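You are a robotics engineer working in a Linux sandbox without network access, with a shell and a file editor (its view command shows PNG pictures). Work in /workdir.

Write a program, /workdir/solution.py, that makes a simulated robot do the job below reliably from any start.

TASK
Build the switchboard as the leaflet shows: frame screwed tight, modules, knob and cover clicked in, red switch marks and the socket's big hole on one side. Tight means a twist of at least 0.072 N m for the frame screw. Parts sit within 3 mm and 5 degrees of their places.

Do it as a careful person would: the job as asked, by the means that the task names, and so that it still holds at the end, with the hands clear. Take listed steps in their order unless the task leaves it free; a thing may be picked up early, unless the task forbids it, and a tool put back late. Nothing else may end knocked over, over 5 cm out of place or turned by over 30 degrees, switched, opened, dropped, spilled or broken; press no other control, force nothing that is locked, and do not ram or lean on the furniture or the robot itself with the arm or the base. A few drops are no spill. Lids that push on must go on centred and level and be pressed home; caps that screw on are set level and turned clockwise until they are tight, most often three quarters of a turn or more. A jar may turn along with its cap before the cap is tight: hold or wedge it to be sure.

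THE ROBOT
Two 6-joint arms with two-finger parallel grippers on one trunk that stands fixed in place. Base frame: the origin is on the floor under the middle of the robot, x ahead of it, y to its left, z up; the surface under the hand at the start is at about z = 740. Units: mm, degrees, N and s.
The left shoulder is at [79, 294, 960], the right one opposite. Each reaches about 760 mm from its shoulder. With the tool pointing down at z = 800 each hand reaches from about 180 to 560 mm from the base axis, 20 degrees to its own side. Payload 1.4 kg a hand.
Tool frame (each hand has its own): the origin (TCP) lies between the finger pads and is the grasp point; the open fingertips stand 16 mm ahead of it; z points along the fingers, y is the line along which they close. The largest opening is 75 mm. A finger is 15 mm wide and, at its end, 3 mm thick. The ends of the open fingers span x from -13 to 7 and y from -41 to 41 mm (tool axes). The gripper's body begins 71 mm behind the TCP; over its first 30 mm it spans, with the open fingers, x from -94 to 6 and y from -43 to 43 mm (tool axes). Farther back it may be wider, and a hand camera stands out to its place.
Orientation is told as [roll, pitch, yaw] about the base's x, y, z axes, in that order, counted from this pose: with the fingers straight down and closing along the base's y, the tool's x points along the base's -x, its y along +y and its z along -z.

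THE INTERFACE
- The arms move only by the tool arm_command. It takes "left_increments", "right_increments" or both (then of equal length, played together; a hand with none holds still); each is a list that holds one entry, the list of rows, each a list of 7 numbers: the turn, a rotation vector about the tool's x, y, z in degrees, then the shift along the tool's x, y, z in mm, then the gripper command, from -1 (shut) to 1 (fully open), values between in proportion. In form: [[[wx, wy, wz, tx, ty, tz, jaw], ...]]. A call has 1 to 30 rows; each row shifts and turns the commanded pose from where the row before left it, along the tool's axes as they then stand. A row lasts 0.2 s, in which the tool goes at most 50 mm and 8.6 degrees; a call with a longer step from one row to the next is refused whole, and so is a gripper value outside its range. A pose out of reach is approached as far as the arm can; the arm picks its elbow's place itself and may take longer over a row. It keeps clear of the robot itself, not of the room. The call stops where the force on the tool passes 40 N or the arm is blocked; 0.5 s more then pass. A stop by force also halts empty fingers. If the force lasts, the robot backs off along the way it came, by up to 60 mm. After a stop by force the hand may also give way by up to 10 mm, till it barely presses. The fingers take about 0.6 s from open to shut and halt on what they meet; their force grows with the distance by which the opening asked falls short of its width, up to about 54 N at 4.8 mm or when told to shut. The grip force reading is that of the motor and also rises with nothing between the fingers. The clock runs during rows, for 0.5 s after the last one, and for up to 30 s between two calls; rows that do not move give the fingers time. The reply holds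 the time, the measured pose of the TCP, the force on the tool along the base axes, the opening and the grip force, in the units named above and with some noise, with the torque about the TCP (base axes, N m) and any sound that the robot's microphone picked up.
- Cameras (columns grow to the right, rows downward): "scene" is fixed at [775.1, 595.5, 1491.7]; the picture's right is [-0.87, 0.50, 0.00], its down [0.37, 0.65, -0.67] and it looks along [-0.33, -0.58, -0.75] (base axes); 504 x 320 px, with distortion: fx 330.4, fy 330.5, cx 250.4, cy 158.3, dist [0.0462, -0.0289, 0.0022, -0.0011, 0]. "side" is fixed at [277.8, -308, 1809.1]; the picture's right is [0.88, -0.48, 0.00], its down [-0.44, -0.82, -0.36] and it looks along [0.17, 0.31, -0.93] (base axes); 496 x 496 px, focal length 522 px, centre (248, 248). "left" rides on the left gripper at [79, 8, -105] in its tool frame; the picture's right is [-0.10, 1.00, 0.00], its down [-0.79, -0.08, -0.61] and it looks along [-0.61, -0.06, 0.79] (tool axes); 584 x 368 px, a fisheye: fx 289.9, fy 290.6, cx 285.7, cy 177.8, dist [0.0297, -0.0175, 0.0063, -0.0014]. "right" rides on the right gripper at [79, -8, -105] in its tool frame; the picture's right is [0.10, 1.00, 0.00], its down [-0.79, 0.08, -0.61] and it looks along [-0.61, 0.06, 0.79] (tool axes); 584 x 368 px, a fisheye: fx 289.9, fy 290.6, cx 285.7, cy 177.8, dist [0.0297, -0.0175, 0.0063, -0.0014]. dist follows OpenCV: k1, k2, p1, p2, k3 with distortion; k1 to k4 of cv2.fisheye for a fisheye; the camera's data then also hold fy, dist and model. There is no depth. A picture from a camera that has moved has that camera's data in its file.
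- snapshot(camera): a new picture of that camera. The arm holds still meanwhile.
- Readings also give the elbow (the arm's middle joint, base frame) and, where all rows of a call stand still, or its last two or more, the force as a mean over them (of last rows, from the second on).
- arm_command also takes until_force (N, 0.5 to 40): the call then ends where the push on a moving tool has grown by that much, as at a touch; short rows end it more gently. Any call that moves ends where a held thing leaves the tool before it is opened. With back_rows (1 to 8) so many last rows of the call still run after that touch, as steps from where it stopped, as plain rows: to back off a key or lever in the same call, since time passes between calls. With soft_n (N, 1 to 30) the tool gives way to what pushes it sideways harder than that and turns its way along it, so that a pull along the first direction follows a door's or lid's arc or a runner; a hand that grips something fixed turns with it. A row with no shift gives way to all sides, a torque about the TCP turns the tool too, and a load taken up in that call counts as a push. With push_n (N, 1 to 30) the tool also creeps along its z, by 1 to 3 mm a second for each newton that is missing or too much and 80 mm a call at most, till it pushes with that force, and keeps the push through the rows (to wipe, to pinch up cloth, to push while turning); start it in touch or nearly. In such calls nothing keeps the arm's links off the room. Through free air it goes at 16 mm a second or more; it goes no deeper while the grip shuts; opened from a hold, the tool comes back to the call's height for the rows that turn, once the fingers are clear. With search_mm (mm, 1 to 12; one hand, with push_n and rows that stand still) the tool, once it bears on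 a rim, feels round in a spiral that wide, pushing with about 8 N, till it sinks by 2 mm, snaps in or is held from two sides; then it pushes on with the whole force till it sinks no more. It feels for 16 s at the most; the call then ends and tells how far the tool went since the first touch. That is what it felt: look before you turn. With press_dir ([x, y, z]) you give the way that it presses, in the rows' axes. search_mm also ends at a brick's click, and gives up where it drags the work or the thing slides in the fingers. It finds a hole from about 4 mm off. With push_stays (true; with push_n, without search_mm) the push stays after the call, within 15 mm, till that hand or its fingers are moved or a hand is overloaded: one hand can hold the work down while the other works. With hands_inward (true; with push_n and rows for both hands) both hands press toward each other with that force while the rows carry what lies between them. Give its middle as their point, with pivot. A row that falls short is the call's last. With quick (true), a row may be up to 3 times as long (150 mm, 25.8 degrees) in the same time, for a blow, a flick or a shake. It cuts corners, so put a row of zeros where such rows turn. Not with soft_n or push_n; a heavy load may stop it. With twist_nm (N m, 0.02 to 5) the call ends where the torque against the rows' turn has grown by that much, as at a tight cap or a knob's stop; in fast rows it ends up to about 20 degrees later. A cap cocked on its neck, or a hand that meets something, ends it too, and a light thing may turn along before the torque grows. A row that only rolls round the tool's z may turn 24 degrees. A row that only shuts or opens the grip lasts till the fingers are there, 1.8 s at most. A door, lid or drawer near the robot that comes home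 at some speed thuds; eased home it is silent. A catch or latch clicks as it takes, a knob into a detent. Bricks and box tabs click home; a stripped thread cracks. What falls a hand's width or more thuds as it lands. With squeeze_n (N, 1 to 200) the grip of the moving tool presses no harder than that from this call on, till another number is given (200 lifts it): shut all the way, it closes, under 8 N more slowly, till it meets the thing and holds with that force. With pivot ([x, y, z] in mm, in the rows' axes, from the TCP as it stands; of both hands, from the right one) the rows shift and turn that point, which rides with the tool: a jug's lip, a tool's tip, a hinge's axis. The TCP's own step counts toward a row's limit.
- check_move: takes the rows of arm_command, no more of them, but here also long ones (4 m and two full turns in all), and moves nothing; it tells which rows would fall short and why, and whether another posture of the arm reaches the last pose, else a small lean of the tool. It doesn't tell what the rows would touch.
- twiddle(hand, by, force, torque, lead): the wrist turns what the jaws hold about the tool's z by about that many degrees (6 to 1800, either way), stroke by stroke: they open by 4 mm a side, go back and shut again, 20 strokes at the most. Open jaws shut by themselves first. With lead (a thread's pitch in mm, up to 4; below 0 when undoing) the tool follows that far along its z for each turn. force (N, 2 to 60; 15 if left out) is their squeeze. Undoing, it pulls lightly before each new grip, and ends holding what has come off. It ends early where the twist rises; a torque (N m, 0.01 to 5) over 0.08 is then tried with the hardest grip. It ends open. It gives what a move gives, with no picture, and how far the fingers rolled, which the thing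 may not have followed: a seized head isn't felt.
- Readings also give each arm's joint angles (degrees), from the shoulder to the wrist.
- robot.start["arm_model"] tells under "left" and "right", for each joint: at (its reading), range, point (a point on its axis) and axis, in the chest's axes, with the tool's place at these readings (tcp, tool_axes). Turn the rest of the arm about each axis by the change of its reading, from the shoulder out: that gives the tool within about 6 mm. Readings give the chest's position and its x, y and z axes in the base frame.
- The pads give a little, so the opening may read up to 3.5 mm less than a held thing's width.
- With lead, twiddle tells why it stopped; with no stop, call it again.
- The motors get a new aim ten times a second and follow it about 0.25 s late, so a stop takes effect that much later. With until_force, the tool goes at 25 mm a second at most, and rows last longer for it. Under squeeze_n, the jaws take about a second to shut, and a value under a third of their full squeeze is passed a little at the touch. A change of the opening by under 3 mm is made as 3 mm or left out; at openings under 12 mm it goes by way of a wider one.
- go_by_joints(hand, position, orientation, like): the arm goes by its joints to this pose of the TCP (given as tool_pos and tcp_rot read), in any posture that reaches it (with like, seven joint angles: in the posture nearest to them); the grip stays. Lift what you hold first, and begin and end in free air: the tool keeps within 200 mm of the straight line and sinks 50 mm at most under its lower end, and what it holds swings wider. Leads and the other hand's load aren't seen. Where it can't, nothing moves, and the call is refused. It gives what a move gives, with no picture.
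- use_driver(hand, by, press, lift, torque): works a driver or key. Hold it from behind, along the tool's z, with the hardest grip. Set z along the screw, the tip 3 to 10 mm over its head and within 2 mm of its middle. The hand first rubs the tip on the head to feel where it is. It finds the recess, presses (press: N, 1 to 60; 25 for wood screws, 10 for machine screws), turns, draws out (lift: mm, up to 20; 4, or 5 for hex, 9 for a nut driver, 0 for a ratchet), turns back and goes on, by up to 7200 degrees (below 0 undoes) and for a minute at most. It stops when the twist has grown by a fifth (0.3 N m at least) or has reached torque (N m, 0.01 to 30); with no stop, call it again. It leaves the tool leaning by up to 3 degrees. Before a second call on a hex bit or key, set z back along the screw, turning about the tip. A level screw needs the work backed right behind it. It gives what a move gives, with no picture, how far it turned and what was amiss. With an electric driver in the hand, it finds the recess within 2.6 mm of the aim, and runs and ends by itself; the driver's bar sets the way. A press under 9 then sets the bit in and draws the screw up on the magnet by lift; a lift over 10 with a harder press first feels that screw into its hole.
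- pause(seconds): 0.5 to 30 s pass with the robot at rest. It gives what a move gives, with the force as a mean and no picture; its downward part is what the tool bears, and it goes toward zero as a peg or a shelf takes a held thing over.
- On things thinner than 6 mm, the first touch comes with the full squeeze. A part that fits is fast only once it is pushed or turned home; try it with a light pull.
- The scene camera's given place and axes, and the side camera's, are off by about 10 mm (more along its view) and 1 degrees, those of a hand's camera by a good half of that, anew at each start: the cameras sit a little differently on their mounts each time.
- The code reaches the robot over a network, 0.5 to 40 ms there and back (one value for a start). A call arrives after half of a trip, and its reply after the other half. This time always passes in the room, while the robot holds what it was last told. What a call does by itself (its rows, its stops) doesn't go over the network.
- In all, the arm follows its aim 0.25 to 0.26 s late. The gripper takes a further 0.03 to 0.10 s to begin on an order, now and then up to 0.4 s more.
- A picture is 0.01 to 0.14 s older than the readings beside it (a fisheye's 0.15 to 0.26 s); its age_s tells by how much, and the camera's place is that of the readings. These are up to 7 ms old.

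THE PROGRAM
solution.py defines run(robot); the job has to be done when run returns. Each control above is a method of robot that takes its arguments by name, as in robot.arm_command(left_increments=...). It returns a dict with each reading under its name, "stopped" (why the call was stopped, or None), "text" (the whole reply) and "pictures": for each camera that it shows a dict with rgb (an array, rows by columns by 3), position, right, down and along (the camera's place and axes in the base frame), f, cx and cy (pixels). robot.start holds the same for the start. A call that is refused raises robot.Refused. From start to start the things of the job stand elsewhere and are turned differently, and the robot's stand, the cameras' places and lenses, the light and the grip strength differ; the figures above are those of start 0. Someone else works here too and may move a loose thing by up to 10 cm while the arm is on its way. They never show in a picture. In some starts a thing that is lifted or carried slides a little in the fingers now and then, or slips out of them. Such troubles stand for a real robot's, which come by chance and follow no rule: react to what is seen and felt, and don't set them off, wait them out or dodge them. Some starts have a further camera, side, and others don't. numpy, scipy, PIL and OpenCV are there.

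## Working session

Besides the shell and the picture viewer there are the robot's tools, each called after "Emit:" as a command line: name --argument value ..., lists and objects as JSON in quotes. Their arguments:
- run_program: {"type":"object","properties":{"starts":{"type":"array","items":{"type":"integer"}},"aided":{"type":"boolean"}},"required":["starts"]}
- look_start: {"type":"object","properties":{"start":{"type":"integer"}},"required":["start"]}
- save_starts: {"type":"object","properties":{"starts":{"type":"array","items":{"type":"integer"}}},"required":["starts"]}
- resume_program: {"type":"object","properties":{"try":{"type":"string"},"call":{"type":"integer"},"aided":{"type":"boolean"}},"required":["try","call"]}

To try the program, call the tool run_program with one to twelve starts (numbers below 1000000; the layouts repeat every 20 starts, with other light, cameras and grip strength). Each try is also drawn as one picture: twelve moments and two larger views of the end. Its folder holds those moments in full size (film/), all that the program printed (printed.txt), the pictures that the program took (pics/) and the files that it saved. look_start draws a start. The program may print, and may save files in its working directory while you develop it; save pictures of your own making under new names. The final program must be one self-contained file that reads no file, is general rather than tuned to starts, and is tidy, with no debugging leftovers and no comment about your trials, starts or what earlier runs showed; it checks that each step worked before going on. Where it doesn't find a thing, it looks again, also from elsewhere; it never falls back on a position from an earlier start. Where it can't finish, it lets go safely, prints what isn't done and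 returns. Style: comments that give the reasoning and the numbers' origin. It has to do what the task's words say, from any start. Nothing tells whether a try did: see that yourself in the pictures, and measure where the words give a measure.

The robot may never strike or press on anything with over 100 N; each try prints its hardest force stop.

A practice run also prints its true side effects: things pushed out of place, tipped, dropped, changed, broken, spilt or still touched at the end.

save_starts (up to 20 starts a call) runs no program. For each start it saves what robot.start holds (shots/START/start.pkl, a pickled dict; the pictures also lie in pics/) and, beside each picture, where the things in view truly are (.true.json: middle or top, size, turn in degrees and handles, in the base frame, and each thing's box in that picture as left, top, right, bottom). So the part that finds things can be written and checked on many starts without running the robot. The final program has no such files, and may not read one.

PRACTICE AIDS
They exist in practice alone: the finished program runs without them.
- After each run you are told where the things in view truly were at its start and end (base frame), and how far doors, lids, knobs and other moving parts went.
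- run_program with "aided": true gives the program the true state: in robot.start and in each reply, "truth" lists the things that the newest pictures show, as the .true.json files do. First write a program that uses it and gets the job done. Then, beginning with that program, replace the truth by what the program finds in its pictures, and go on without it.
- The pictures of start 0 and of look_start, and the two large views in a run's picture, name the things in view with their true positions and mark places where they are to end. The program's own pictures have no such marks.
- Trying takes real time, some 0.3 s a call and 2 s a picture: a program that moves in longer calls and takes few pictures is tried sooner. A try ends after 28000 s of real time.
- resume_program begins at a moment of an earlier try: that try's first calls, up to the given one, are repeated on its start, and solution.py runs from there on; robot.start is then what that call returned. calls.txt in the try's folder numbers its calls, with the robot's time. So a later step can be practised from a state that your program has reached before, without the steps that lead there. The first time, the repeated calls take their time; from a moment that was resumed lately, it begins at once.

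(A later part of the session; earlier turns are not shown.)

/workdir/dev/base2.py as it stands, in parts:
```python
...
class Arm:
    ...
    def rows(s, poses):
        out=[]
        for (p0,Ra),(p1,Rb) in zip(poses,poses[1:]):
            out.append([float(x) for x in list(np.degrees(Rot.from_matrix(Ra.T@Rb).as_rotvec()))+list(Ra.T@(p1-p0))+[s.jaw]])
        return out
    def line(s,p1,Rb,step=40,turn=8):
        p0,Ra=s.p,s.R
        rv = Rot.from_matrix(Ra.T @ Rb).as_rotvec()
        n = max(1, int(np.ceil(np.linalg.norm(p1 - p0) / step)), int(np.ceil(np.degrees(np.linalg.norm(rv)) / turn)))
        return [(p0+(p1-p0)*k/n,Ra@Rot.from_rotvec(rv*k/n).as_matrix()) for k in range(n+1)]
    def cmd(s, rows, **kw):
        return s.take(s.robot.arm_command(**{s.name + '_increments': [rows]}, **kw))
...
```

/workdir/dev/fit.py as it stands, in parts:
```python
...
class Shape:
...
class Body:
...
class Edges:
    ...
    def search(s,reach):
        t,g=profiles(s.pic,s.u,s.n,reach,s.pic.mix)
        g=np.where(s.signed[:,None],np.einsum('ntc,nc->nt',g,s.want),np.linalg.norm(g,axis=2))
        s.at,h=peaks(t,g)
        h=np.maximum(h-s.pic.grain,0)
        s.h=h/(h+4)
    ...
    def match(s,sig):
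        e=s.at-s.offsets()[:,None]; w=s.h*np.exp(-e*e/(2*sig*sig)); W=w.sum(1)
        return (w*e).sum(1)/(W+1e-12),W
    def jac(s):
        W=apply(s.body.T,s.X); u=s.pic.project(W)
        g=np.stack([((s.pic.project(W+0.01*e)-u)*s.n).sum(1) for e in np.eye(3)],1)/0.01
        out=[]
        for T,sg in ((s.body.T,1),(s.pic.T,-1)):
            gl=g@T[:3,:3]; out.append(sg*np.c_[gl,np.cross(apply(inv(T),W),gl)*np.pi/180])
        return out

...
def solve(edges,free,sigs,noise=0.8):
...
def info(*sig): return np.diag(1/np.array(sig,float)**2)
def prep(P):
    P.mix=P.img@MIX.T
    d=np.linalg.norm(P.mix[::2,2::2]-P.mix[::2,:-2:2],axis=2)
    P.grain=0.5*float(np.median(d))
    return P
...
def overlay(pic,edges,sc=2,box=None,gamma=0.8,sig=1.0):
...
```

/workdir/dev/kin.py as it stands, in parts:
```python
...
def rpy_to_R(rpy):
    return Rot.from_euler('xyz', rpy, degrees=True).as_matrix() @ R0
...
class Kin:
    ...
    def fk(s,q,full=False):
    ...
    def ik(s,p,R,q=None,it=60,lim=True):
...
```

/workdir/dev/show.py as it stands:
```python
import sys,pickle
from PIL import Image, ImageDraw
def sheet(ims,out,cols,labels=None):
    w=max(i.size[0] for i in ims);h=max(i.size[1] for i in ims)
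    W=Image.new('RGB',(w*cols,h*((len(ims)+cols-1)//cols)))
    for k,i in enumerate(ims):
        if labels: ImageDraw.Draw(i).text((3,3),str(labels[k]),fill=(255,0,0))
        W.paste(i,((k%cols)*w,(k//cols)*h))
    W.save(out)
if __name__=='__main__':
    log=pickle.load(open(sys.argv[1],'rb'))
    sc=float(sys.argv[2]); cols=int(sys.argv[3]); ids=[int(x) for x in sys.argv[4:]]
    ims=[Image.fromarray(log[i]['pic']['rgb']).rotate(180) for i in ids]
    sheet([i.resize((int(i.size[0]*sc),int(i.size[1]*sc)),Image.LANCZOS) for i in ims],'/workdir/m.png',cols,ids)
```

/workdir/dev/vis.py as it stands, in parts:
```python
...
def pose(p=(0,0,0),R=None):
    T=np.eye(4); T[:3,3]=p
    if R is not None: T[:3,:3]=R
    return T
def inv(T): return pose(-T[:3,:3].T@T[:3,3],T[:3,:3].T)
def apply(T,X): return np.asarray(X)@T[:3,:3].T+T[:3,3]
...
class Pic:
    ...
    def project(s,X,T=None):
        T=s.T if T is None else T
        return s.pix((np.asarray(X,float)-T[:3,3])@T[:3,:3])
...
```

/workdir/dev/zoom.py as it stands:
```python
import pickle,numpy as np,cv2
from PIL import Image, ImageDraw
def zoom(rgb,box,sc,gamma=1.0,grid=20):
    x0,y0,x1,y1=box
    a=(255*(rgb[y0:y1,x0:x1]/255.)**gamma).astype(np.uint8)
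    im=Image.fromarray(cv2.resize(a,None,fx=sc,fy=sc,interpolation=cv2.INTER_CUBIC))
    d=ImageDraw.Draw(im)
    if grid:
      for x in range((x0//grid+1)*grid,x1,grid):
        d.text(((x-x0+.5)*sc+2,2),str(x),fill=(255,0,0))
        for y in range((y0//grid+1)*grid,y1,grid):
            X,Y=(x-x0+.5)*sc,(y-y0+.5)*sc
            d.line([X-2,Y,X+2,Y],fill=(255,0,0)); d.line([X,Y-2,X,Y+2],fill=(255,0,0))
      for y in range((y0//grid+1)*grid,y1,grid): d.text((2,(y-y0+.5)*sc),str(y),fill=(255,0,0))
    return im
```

View /workdir/m.png

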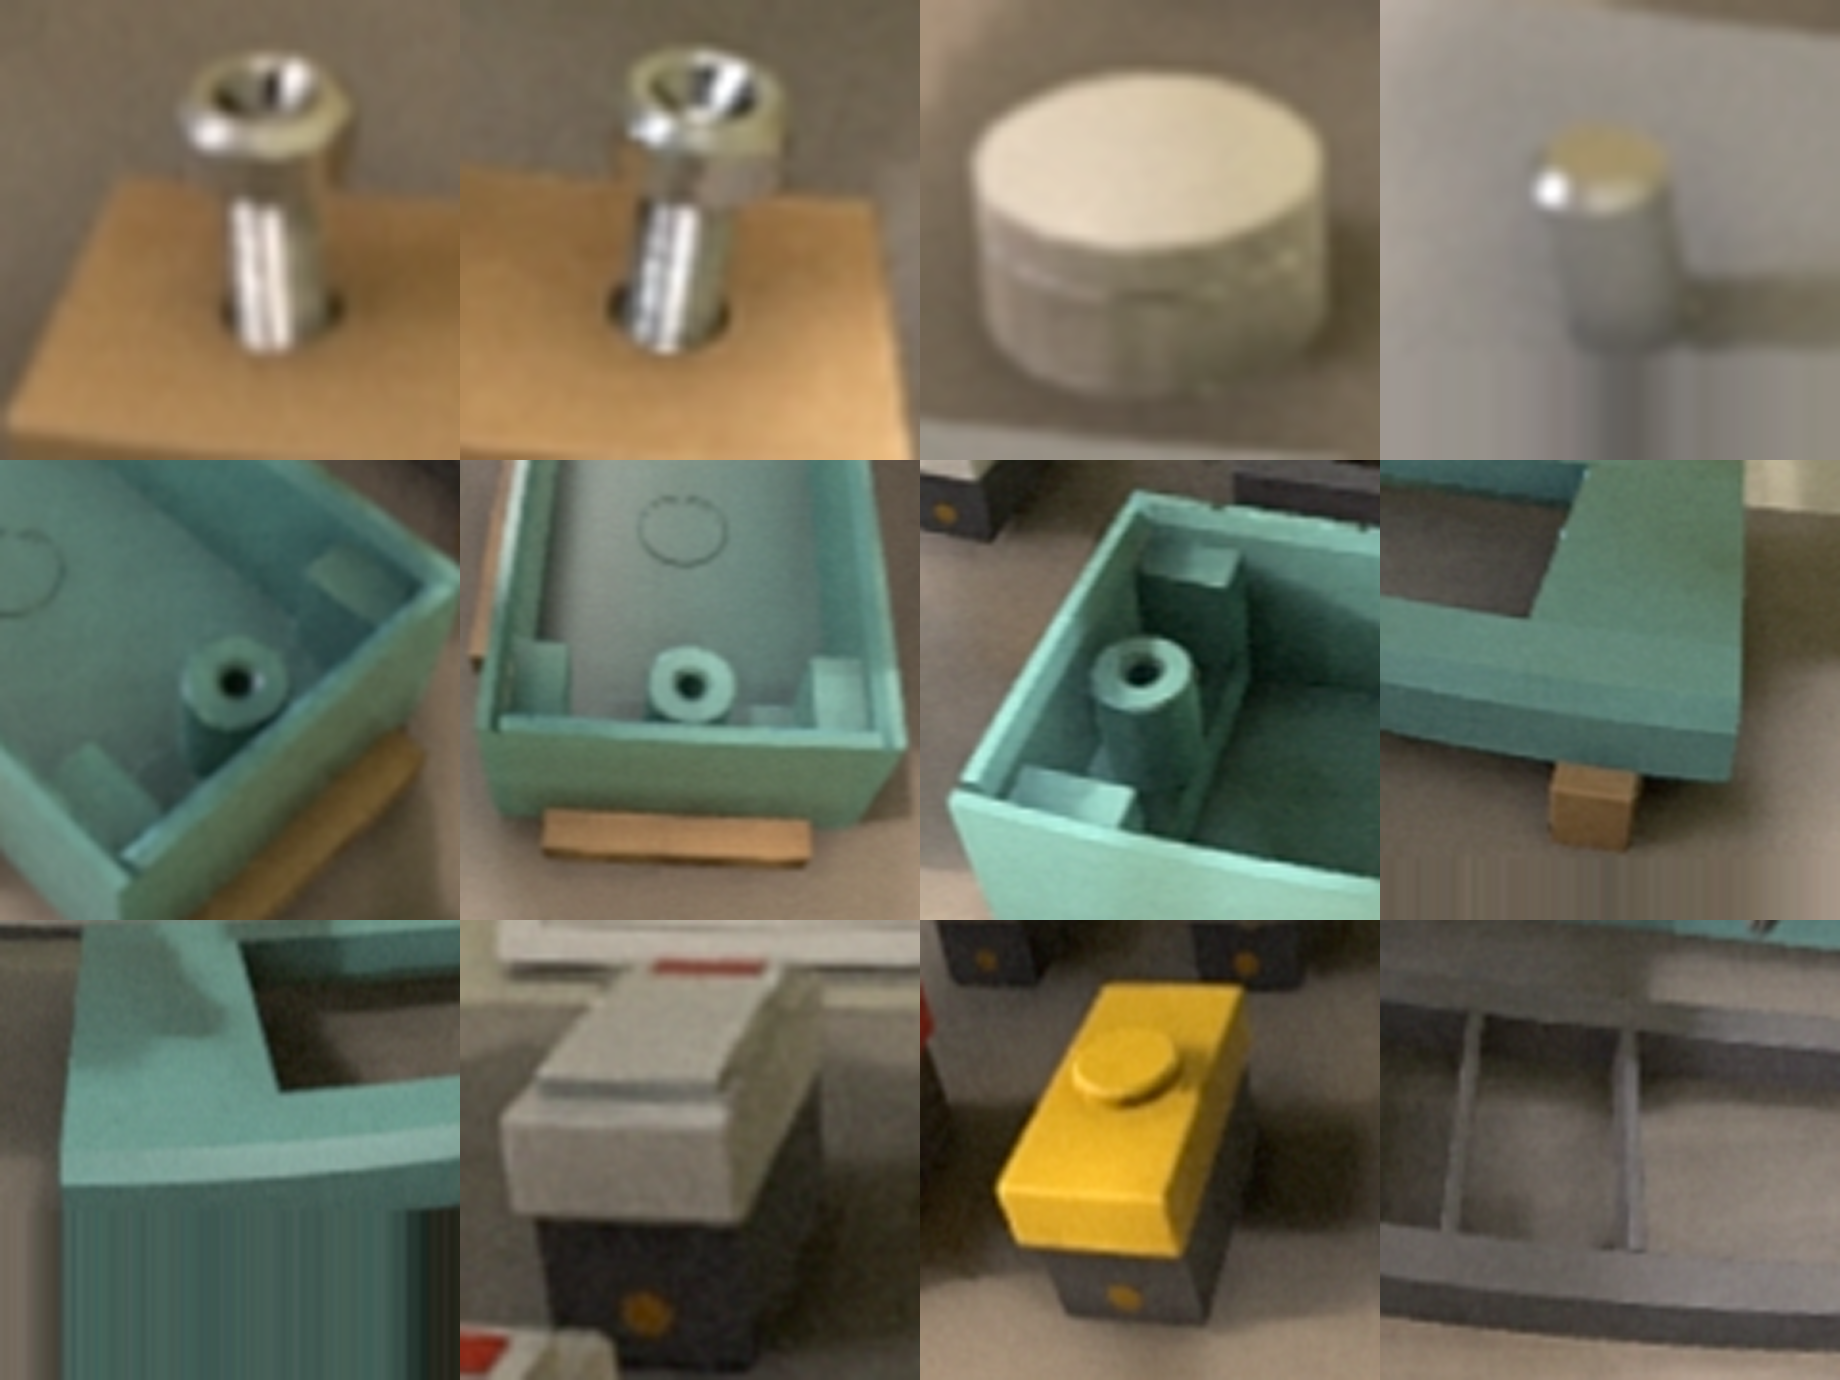

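```bash
cd /workdir/dev && cat > d1.py <<'E'
from fit import *
import pickle,sys
from show import sheet
np.set_printoptions(precision=2,suppress=True,linewidth=200)
def sym(f): return [f(a) for a in (-1,1)]
def sym2(f): return [f(a,b) for a in (-1,1) for b in (-1,1)]
D0=dict(cw=72,cl=324,ch=40,wall=3,wh=37,hole=147,boss=14,bz=30,bh=4.5,padx=20,pady=143,pz=30,
 fw=62,fl=314,fh=10,sx=45,sy=136,rib=3,pitch=25,fd=5.5,fhole=147,
 vw=80,vl=332,vh=11,wx=52,wy=277,vcz=8,vcx=74,
 bx=44,by=21,z0=21,z1=31,cx=50,cy=24,btn=15,btnz=34,ind=33,rx=42,ry=20,rz=33.5,mx=15.5,msx=6,msy=13,wby=46,wcy=49,sh=6,shz=41,h1=12,h1d=8,h2x=-9,h2y=10,h2d=6,kd=28,kh=16,
 sd=5,sz=18,hd=9,hz=22,bw=340,bl=760,
 railx=41,raill=226,railw=6,railh=8,raily=167,rails=44,blx=20,bly=60,blz=8)
def build(d):
    g=type('G',(),d)
    S={}
    S['case']=Shape([('teal',0,0,g.cw-1,g.cl-1,0,3)]+sym(lambda a:('teal',a*(g.cw-g.wall)/2,0,g.wall,g.cl,0,g.ch))+sym(lambda a:('teal',0,a*(g.cl-g.wall)/2,g.cw-1,g.wall,0,g.ch))+sym2(lambda a,b:('teal',a*(g.padx+34)/2,b*(g.pady+160)/2,34-g.padx,160-g.pady,0,g.pz))
      +sym(lambda a:('wood',a*g.railx,0,g.railw,g.raill,0,g.railh))+sym(lambda a:('wood',0,a*g.raily,g.rails,g.railw,0,g.railh)),
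      sym(lambda a:('teal',0,a*g.hole,g.boss,0,g.bz))+sym(lambda a:('hole',0,a*g.hole,g.bh,g.bz,g.bz+.05)))
    R=[(4.5-k)*g.pitch for k in range(7)]+[-3.5*g.pitch]
    S['frame']=Shape(sym(lambda a:('dark',a*(g.fw+g.sx)/4,0,(g.fw-g.sx)/2,g.fl,0,g.fh))+sym(lambda a:('dark',0,a*(g.fl/2+g.sy)/2,g.fw,g.fl/2-g.sy,0,g.fh))+[('dark',0,y,g.sx+1,g.rib,0,g.fh) for y in R],sym(lambda a:('hole',0,a*g.fhole,g.fd,g.fh,g.fh+.05)))
    S['cover']=Shape(sym(lambda a:('teal',a*(g.vw+g.wx)/4,0,(g.vw-g.wx)/2,g.vl,0,g.vcz))+sym(lambda a:('teal',a*(g.vcx+g.wx)/4,0,(g.vcx-g.wx)/2,g.vl,0,g.vh))+sym(lambda a:('teal',0,a*(g.vl+g.wy)/4,g.vcx,(g.vl-g.wy)/2,0,g.vh)))
    def module(mat,wide=False,boxes=(),cyls=()): return Shape([('core',0,0,g.bx,g.wby if wide else g.by,0,g.z0),(mat,0,0,g.cx,g.wcy if wide else g.cy,g.z0,g.z1)]+list(boxes),cyls,1.0)
    S.update(fuse=module('dark',cyls=[('dark',0,0,g.btn,g.z1,g.btnz)]),indicator=module('red',cyls=[('red',0,0,g.btn,g.z1,g.ind)]),bell=module('yellow',cyls=[('yellow',0,0,g.btn,g.z1,g.btnz)]),
 switch=module('white',boxes=[('white',0,0,g.rx,g.ry,g.z1,g.rz),('red',g.mx,0,g.msx,g.msy,g.rz,g.rz+.1)]),
 dimmer=module('grey',1,cyls=[('steel',0,0,g.sh,g.z1,g.shz)]),socket=module('white',1,cyls=[('hole',g.h1,0,g.h1d,g.z1,g.z1+.05)]+sym(lambda a:('hole',g.h2x,a*g.h2y,g.h2d,g.z1,g.z1+.05))),
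 knob=Shape([],[('white',0,0,g.kd,0,g.kh)],1.0),screw=Shape([],[('steel',0,0,g.sd,0,g.sz),('steel',0,0,g.hd,g.sz,g.hz)],0.7),
 board=Shape([('board',0,0,g.bw,g.bl,-8,0)],step=3),block=Shape([('wood',0,0,g.blx,g.bly,0,g.blz)]))
    return S
def resample(a,b,X,ID):
    X=X.copy(); m=ID<1000; k=ID[m]//12; ax=(ID[m]%12)//4; r=np.flatnonzero(m)
    for o,bit in ((1,(ID[m]>>1)&1),(2,ID[m]&1)):
        c=(ax+o)%3; X[r,c]=np.where(bit,b.hi[k,c],b.lo[k,c])
    r=np.flatnonzero(~m); k=(ID[r]-1000)//4; t=(ID[r]-1000)%4
    if len(r):
        A,B=a.cyl[k],b.cyl[k]; X[r,:2]=B[:,:2]+(X[r,:2]-A[:,:2])*(B[:,2]/A[:,2])[:,None]
        X[r,2]=np.where(t==0,B[:,4],np.where(t==1,B[:,3],X[r,2]))
    return X
Ls=[('board',570,-75,748),('case',470,-75,748),('frame',575,-75,758),('cover',680,-75,758),('fuse',460,145,748),('bell',460,205,748),('indicator',460,265,748),
       ('switch',550,145,748),('switch',550,205,748),('switch',550,265,748),('switch',640,205,748),('dimmer',460,-310,748),('socket',460,-395,748),('knob',545,-310,748),('screw',625,-305,748),('screw',625,-345,748),('block',625,-325,748)]
if __name__=='__main__':
  V,M=pickle.load(open('fingers.pkl','rb')); C=pickle.load(open('cams.pkl','rb'))
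  logs={s:pickle.load(open(f'../runs/004_start{s}/log.pkl','rb')) for s in range(3)}
  pics=[]
  for s,i,a,r,T,tool,q in C:
    if q<0.55 or i in (0,1,2,3,23,24,25,26): continue
    P=prep(Pic(logs[s][i]['pic'])); P.T=T; P.T0=T; P.mount=M[(s,a)]; P.width=75; P.s=s; P.i=i; pics.append(P)
  d=dict(D0); keys=list(d)
  for it,sig in enumerate((2.5,2,1.5,1.2,1,.8,.7)):
    S=build(d); Sd=[build({**d,k:d[k]+0.02}) for k in keys]
    scene=[Body(n,S[n],pose(p)) for n,*p in Ls]
    n=len(keys); H=np.eye(n)/1.5**2; b=-np.array([d[k]-D0[k] for k in keys])/1.5**2
    dep={nm:[j for j in range(n) if not(np.array_equal(S[nm].lo,Sd[j][nm].lo) and np.array_equal(S[nm].hi,Sd[j][nm].hi) and np.array_equal(S[nm].cyl,Sd[j][nm].cyl))] for nm in S}
    fits=[]
    for P in pics:
        E=[Edges(P,bd,scene) for bd in scene if not(P.s==1 and bd.name=='knob')]
        E=[e for e in E if len(e.X)]
        for e in E: e.search(6)
        solve(E,[(P,P.T0,info(5,5,5,2,2,2))],[min(sig,1)]*2)
        Js=[];rs=[];Ws=[]
        for e in E:
            r,W=e.match(sig); Jm=np.zeros((len(r),n+6)); Jm[:,n:]=e.jac()[1]; u=P.project(apply(e.body.T,e.X)); nm=e.body.name
            for j in dep[nm]: Jm[:,j]=((P.project(apply(e.body.T,resample(S[nm],Sd[j][nm],e.X,e.ID)))-u)*e.n).sum(1)/.02
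            Js.append(Jm);rs.append(r);Ws.append(W/(W+.15))
        Jm=np.vstack(Js);r=np.concatenate(rs);W=np.concatenate(Ws); fits.append(W.mean())
        A=Jm.T@(Jm*W[:,None]); g=Jm.T@(W*r); K=A[:n,n:]@np.linalg.inv(A[n:,n:]+1e-3*np.eye(6))
        H+=A[:n,:n]-K@A[n:,:n]; b+=g[:n]-K@g[n:]
        if (P.s,P.i) in ((0,8),(1,13),(1,17),(1,34)): P.im=overlay(P,E,1.6)
    dx=np.linalg.solve(H,b)*1.3
    for k,x in zip(keys,dx): d[k]+=x
    print(sig,np.mean(fits))
  print({k:round(float(v),2) for k,v in d.items()})
  pickle.dump(d,open('dims.pkl','wb'))
  sheet([P.im for P in pics if hasattr(P,'im')],'../m.png',2)
E
time python3 d1.py
```

```text
2.5 0.8095389647204764
2 0.79750374523708
1.5 0.7775631211617275
1.2 0.7612968543669425
1 0.7486512498768096
0.8 0.7230734923365891
0.7 0.710102920126971
{'cw': 72.32, 'cl': 323.85, 'ch': 39.46, 'wall': 0.03, 'wh': 37.0, 'hole': 147.66, 'boss': 15.68, 'bz': 32.85, 'bh': 5.22, 'padx': 22.12, 'pady': 140.86, 'pz': 33.09, 'fw': 61.99, 'fl': 313.29, 'fh': 9.12, 'sx': 44.51, 'sy': 136.1, 'rib': 0.28, 'pitch': 25.09, 'fd': 5.76, 'fhole': 147.64, 'vw': 81.88, 'vl': 331.66, 'vh': 10.61, 'wx': 52.48, 'wy': 275.22, 'vcz': 7.98, 'vcx': 74.09, 'bx': 43.12, 'by': 21.72, 'z0': 19.86, 'z1': 30.1, 'cx': 49.86, 'cy': 24.09, 'btn': 15.4, 'btnz': 32.97, 'ind': 32.29, 'rx': 40.47, 'ry': 19.05, 'rz': 33.47, 'mx': 15.3, 'msx': 5.48, 'msy': 13.97, 'wby': 46.27, 'wcy': 49.2, 'sh': 5.72, 'shz': 39.56, 'h1': 12.5, 'h1d': 8.57, 'h2x': -8.76, 'h2y': 10.51, 'h2d': 6.16, 'kd': 28.06, 'kh': 14.14, 'sd': 1.22, 'sz': 17.11, 'hd': 7.74, 'hz': 20.29, 'bw': 340.0, 'bl': 758.12, 'railx': 40.93, 'raill': 229.96, 'railw': 7.88, 'railh': 7.09, 'raily': 166.67, 'rails': 51.3, 'blx': 23.96, 'bly': 63.82, 'blz': 7.41}
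real	2m7.567s
user	3m12.919s
sys	0m0.865s
```

View /workdir/m.png

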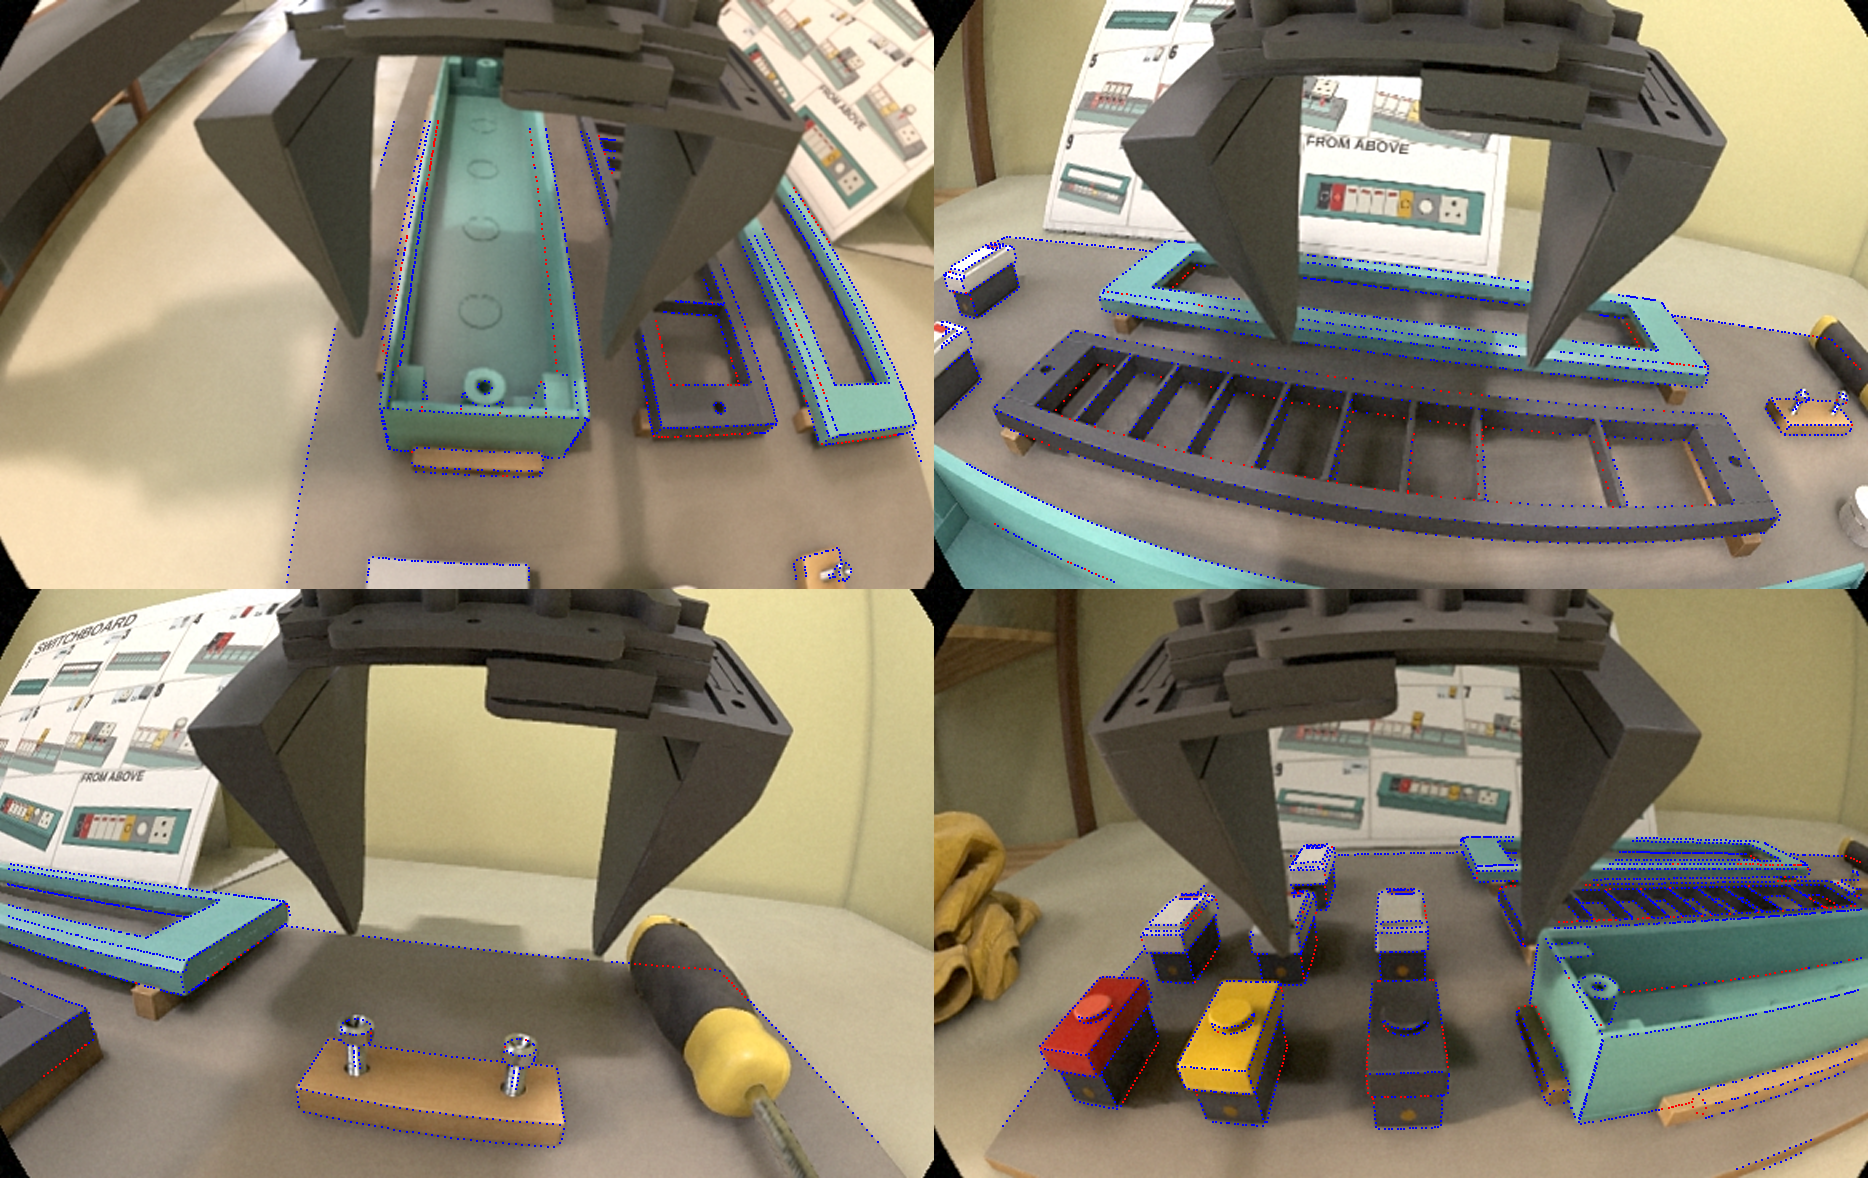

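```bash
cd /workdir/dev
cat > d2.py <<'E'
from d1 import *
from PIL import Image,ImageDraw
d=pickle.load(open('dims.pkl','rb')); d.update(wall=3,rib=3,sd=5,hd=9,hz=21,kh=15)
S=build(d); scene=[Body(n,S[n],pose(p)) for n,*p in Ls]
V,M=pickle.load(open('fingers.pkl','rb')); C=pickle.load(open('cams.pkl','rb'))
logs={s:pickle.load(open(f'../runs/004_start{s}/log.pkl','rb')) for s in range(3)}
def pic(s,i):
    _,_,a,r,T,tool,q=[c for c in C if c[0]==s and c[1]==i][0]
    P=prep(Pic(logs[s][i]['pic'])); P.T=T; P.mount=M[(s,a)]; P.width=75
    E=[Edges(P,b,scene) for b in scene]
    for e in E: e.search(3)
    solve(E,[(P,T,info(5,5,5,2,2,2))],[1,1,.7,.7]); return P
def rect(s,i,o,ex,ey,half,ref):
    P=pic(s,i); n=460; t=(np.arange(n)-n/2+.5)/n*2*half; o=np.array(o,float); ex=np.array(ex); ey=np.array(ey)
    X=o+t[None,:,None]*ex+t[:,None,None]*ey; u=P.project(X).astype(np.float32)
    a=cv2.remap(P.rgb,u[...,0],u[...,1],cv2.INTER_CUBIC).astype(float); lo,hi=np.percentile(a,[1,99.5]); a=np.clip((a-lo)/(hi-lo),0,1)*255
    im=Image.fromarray(a.astype(np.uint8)); dr=ImageDraw.Draw(im); c=o-ref
    for k in range(-200,200):
        for ax,e in enumerate((ex,ey)):
            v=(k*e.sum()-c@e)/half*n/2+n/2
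            if 0<v<n:
                L=8 if k%5==0 else 3
                for m in (0,n//2): dr.line([v,m,v,m+L] if ax==0 else [m,v,m+L,v],fill=(255,0,0))
                if k%5==0: dr.text((v-6,9) if ax==0 else (10,v-5),str(k),fill=(255,0,0))
    return im
top=((0,-1,0),(-1,0,0)); fr=((0,-1,0),(0,0,-1)); cs=(470,-75,748); f=(575,-75,758)
ims=[rect(0,8,(490,-225,788),*top,20,cs),rect(1,9,(450,-225,788),*top,20,cs),rect(1,6,(490,-225,781),*top,20,cs),rect(1,13,(560,-75,767.5),*top,20,f),
rect(1,13,(544,-75,763),*fr,20,f),rect(1,14,(560,-215,767.5),*top,22,f),rect(1,17,(625,-305,762),*fr,14,(625,-305,748)),rect(0,20,(545,-310,756),*fr,18,(545,-310,748)),
rect(1,34,(435,205,770),*fr,20,(460,205,748)),rect(1,34,(438.5,205,760),*fr,20,(460,205,748)),rect(1,16,(640,-228,763),*fr,18,(680,-75,758)),rect(1,8,(660,-241,763),(1,0,0),(0,0,-1),25,(680,-75,758))]
sheet(ims,'../m.png',4)
E
python3 d2.py
```

```text
(no output)
```

View /workdir/m.png

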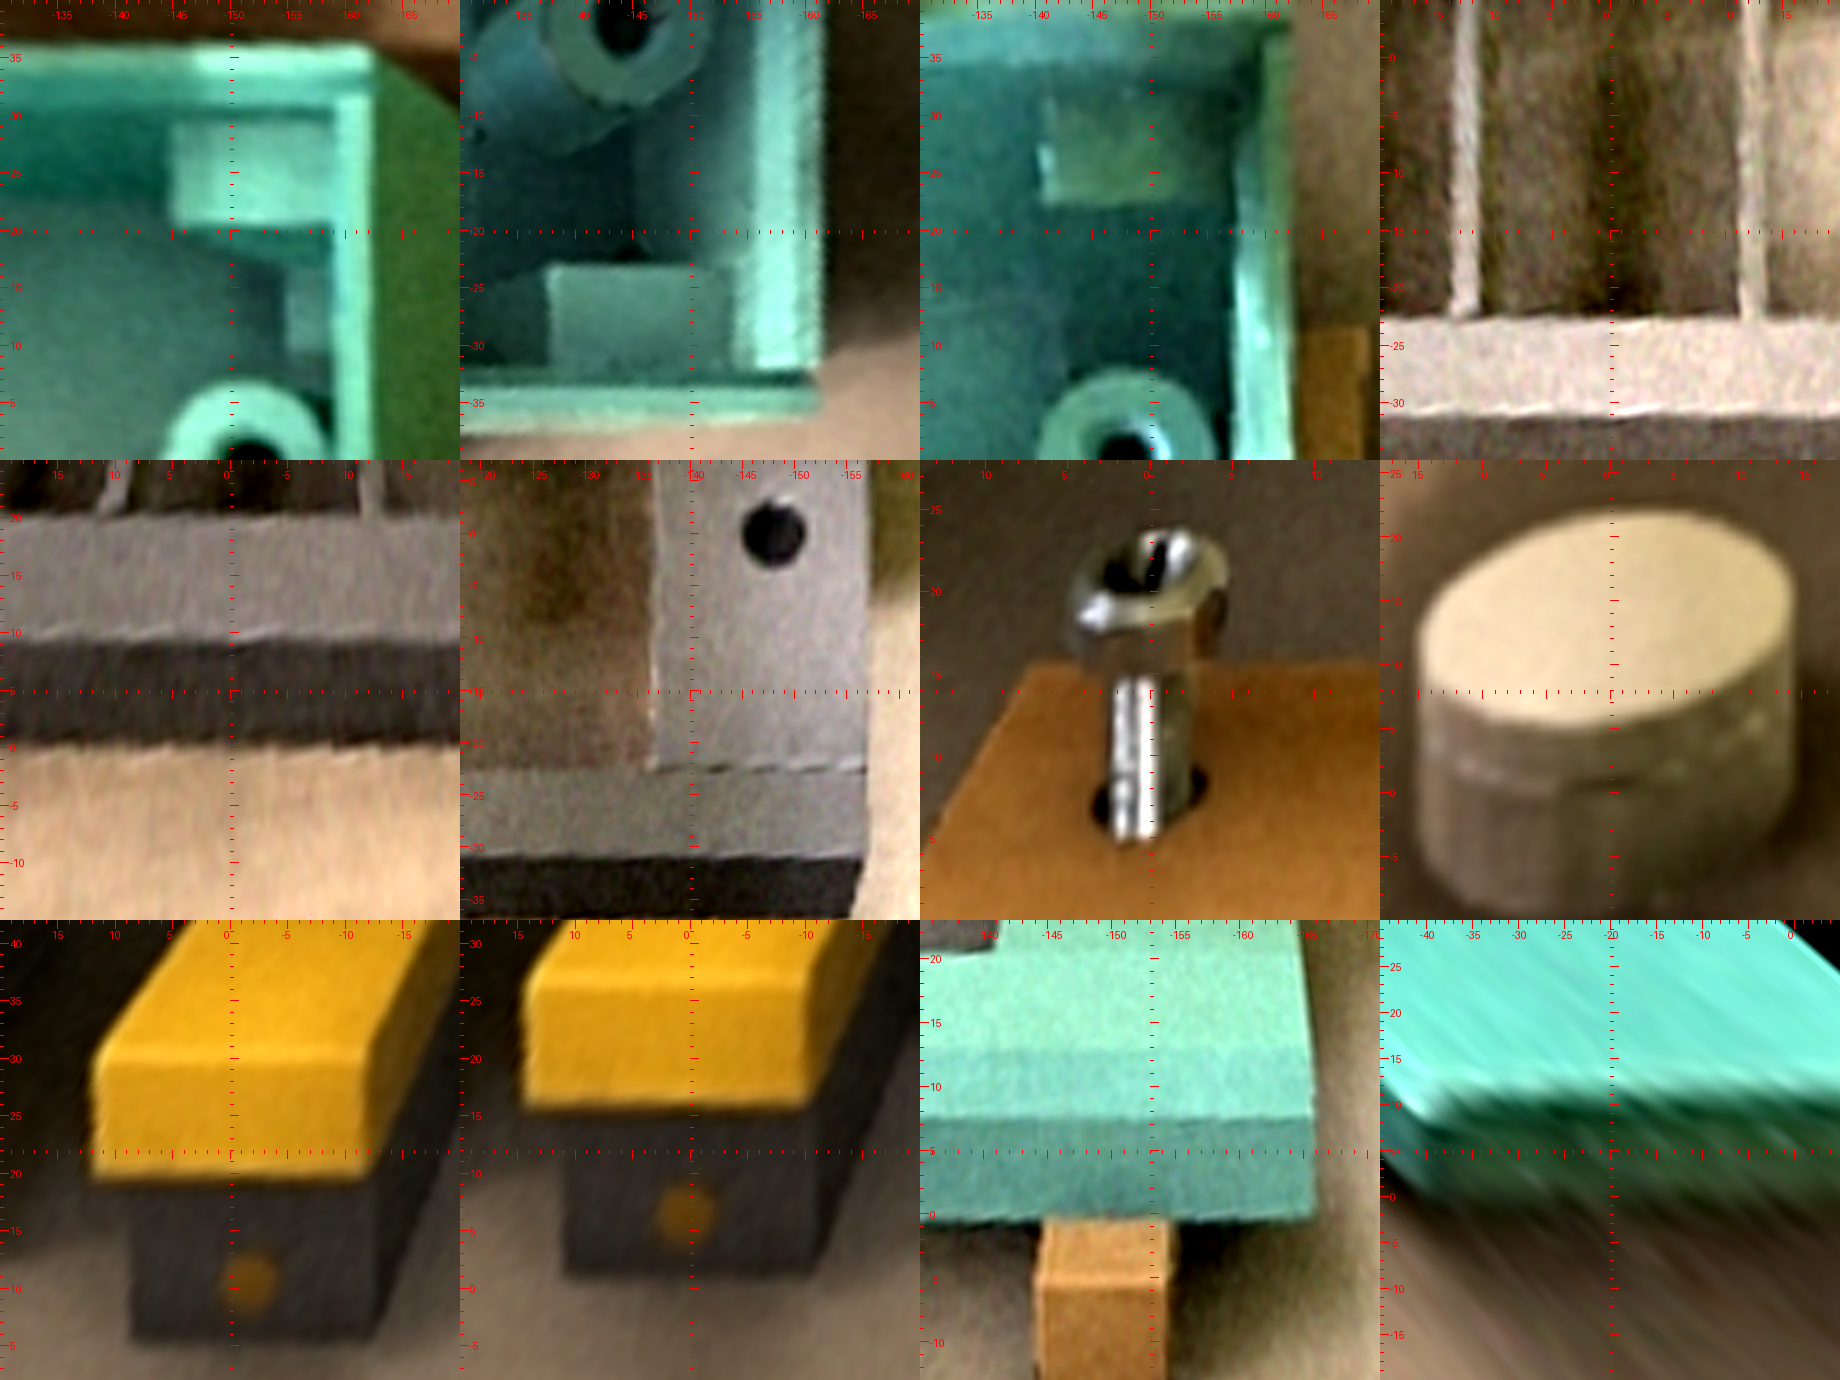

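```bash
cd /workdir
cat > dev/t4.py <<'E'
def run(robot):
    import os
    print(os.getcwd(), os.path.exists('/workdir/dev/dims.pkl'), os.cpu_count())
    L = Arm(robot, 'left'); K=L.kin; t0=time.time()
    log=[]
    qc=K.ik(L.p,L.R,L.q)[0]
    def path(qs,tag,**kw):
        nonlocal qc
        r=L.cmd(L.rows([K.fk(q) for q in [qc]+list(qs)]),**kw); qc=np.array(qs[-1])
        q=K.ik(L.p,L.R,L.q,lim=False)[0]
        log.append((tag,qc.copy(),q,L.p.copy(),K.fk(qc)[0],L.f,r['time_s']))
    q1=K.ik(np.array([470,0,850.]),rpy_to_R([0,-30,0]),L.q)[0]
    path([qc+(q1-qc)*k/12 for k in range(1,13)],'go')
    for j in range(6):
        st=0.08 if j<3 else 0.15
        for sg,n in ((1,9),(-1,14),(1,9)):
            for k in range(n): path([qc+sg*st*np.eye(6)[j]],'step%d'%j)
    rng=np.random.default_rng(0)
    for mode in ('plain','slow','dith1','dith2'):
        for k in range(12):
            qt=q1+rng.uniform(-2,2,6)
            amp=np.array([.6,.6,.6,.9,.9,.9])*[1,1,1,1,1,1]
            if mode=='plain': path([qt],mode)
            elif mode=='slow': path([qc+(qt-qc)*k/10 for k in range(1,11)],mode)
            elif mode=='dith1': path([qt]+[qt+amp*(-1)**k*(1-k/10) for k in range(11)],mode)
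            else: path([qt]+[qt+amp*(-1)**(k//2)*(1-(k//2)/10) for k in range(21)],mode)
    pickle.dump(log,open('log.pkl','wb')); print(time.time()-t0, len(log))
E
cat dev/kin.py dev/base2.py dev/t4.py > solution.py
```

```text
(no output)
```

Emit:
run_program --starts '[3]'

```text
start 3: the program crashed; ended at 0 s after 1 calls; force stops 0; side effects: none; picture: runs/005_start3/film.png
truly, at the start (base frame, mm): module frame middle [575.0, -75.0, 763.0], turned -90.0 degrees; fuse module middle [460.0, 145.0, 765.0], turned -90.0 degrees; indicator module middle [460.0, 265.0, 765.0], turned -90.0 degrees; switch module middle [550.0, 145.0, 765.0], turned -90.0 degrees; switch module middle [550.0, 205.0, 765.0], turned -90.0 degrees; switch module middle [550.0, 265.0, 765.0], turned -90.0 degrees; switch module middle [640.0, 205.0, 765.0], turned -90.0 degrees; bell module middle [460.0, 205.0, 765.0], turned -90.0 degrees; dimmer module middle [460.0, -310.0, 768.0], turned -90.0 degrees; socket module middle [460.0, -395.0, 763.0], turned -90.0 degrees; dimmer knob middle [545.0, -310.0, 756.0], turned -90.0 degrees; cover plate middle [680.0, -75.0, 763.0], turned -90.0 degrees; switchboard case middle [470.0, -75.0, 768.0], turned -90.0 degrees; switchboard board middle [570.0, -75.0, 749.0], turned -90.0 degrees; yellow t-shirt middle [549.0, 492.0, 772.0], its own corners (two of the hem, then the upper outer ends) [[545.0, 571.0, 741.0], [553.0, 499.0, 741.0], [451.0, 443.0, 741.0], [626.0, 547.0, 741.0]], the middle of its top edge [526.0, 408.0, 745.0], 20% lying open
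truly, at the end (base frame, mm): module frame middle [575.0, -75.0, 763.0], turned -90.0 degrees; fuse module middle [460.0, 145.0, 765.0], turned -90.0 degrees; indicator module middle [460.0, 265.0, 765.0], turned -90.0 degrees; switch module middle [550.0, 145.0, 765.0], turned -90.0 degrees; switch module middle [550.0, 205.0, 765.0], turned -90.0 degrees; switch module middle [550.0, 265.0, 765.0], turned -90.0 degrees; switch module middle [640.0, 205.0, 765.0], turned -90.0 degrees; bell module middle [460.0, 205.0, 765.0], turned -90.0 degrees; dimmer module middle [460.0, -310.0, 768.0], turned -90.0 degrees; socket module middle [460.0, -395.0, 763.0], turned -90.0 degrees; dimmer knob middle [545.0, -310.0, 756.0], turned -90.0 degrees; cover plate middle [680.0, -75.0, 763.0], turned -90.0 degrees; switchboard case middle [470.0, -75.0, 768.0], turned -90.0 degrees; switchboard board middle [570.0, -75.0, 749.0], turned -90.0 degrees; yellow t-shirt middle [549.0, 492.0, 772.0], its own corners (two of the hem, then the upper outer ends) [[545.0, 571.0, 741.0], [553.0, 499.0, 741.0], [451.0, 443.0, 741.0], [626.0, 547.0, 741.0]], the middle of its top edge [526.0, 408.0, 745.0], 20% lying open
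/workdir/runs/005_start3 True 2
Traceback (most recent call last):
  File "solution.py", line 102, in run
    path([qc+(q1-qc)*k/12 for k in range(1,13)],'go')
    ~~~~^^^^^^^^^^^^^^^^^^^^^^^^^^^^^^^^^^^^^^^^^^^^^
  File "solution.py", line 98, in path
    r=L.cmd(L.rows([K.fk(q) for q in [qc]+list(qs)]),**kw); qc=np.array(qs[-1])
  File "solution.py", line 74, in cmd
    return s.take(s.robot.arm_command(**{s.name + '_increments': [rows]}, **kw))
                  ~~~~~~~~~~~~~~~~~~~^^^^^^^^^^^^^^^^^^^^^^^^^^^^^^^^^^^^^^^^^^
Refused: row 8 steps farther than a row can; nothing moved
```

```bash
cd /workdir && cat > dev/a4.py <<'E'
import pickle,numpy as np,glob
np.set_printoptions(precision=2,suppress=True,linewidth=220)
log=pickle.load(open(sorted(glob.glob('runs/*_start3/log.pkl'))[-1],'rb'))
for j in range(6):
    L=[l for l in log if l[0]=='step%d'%j]
    print(j,np.array([l[2][j]-l[1][j] for l in L]))
for m in ('plain','slow','dith1','dith2'):
    L=[l for l in log if l[0]==m]
    e=np.array([l[2]-l[1] for l in L]); p=np.array([l[3]-l[4] for l in L])
    print(m,e.mean(0),e.std(0),p.mean(0),p.std(0),L[-1][6]-L[-2][6])
E
python3 dev/a4.py
```

```text
Traceback (most recent call last):
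  File "/workdir/dev/a4.py", line 3, in <module>
    log=pickle.load(open(sorted(glob.glob('runs/*_start3/log.pkl'))[-1],'rb'))
                         ~~~~~~~~~~~~~~~~~~~~~~~~~~~~~~~~~~~~~~~~~~^^^^
IndexError: list index out of range
```

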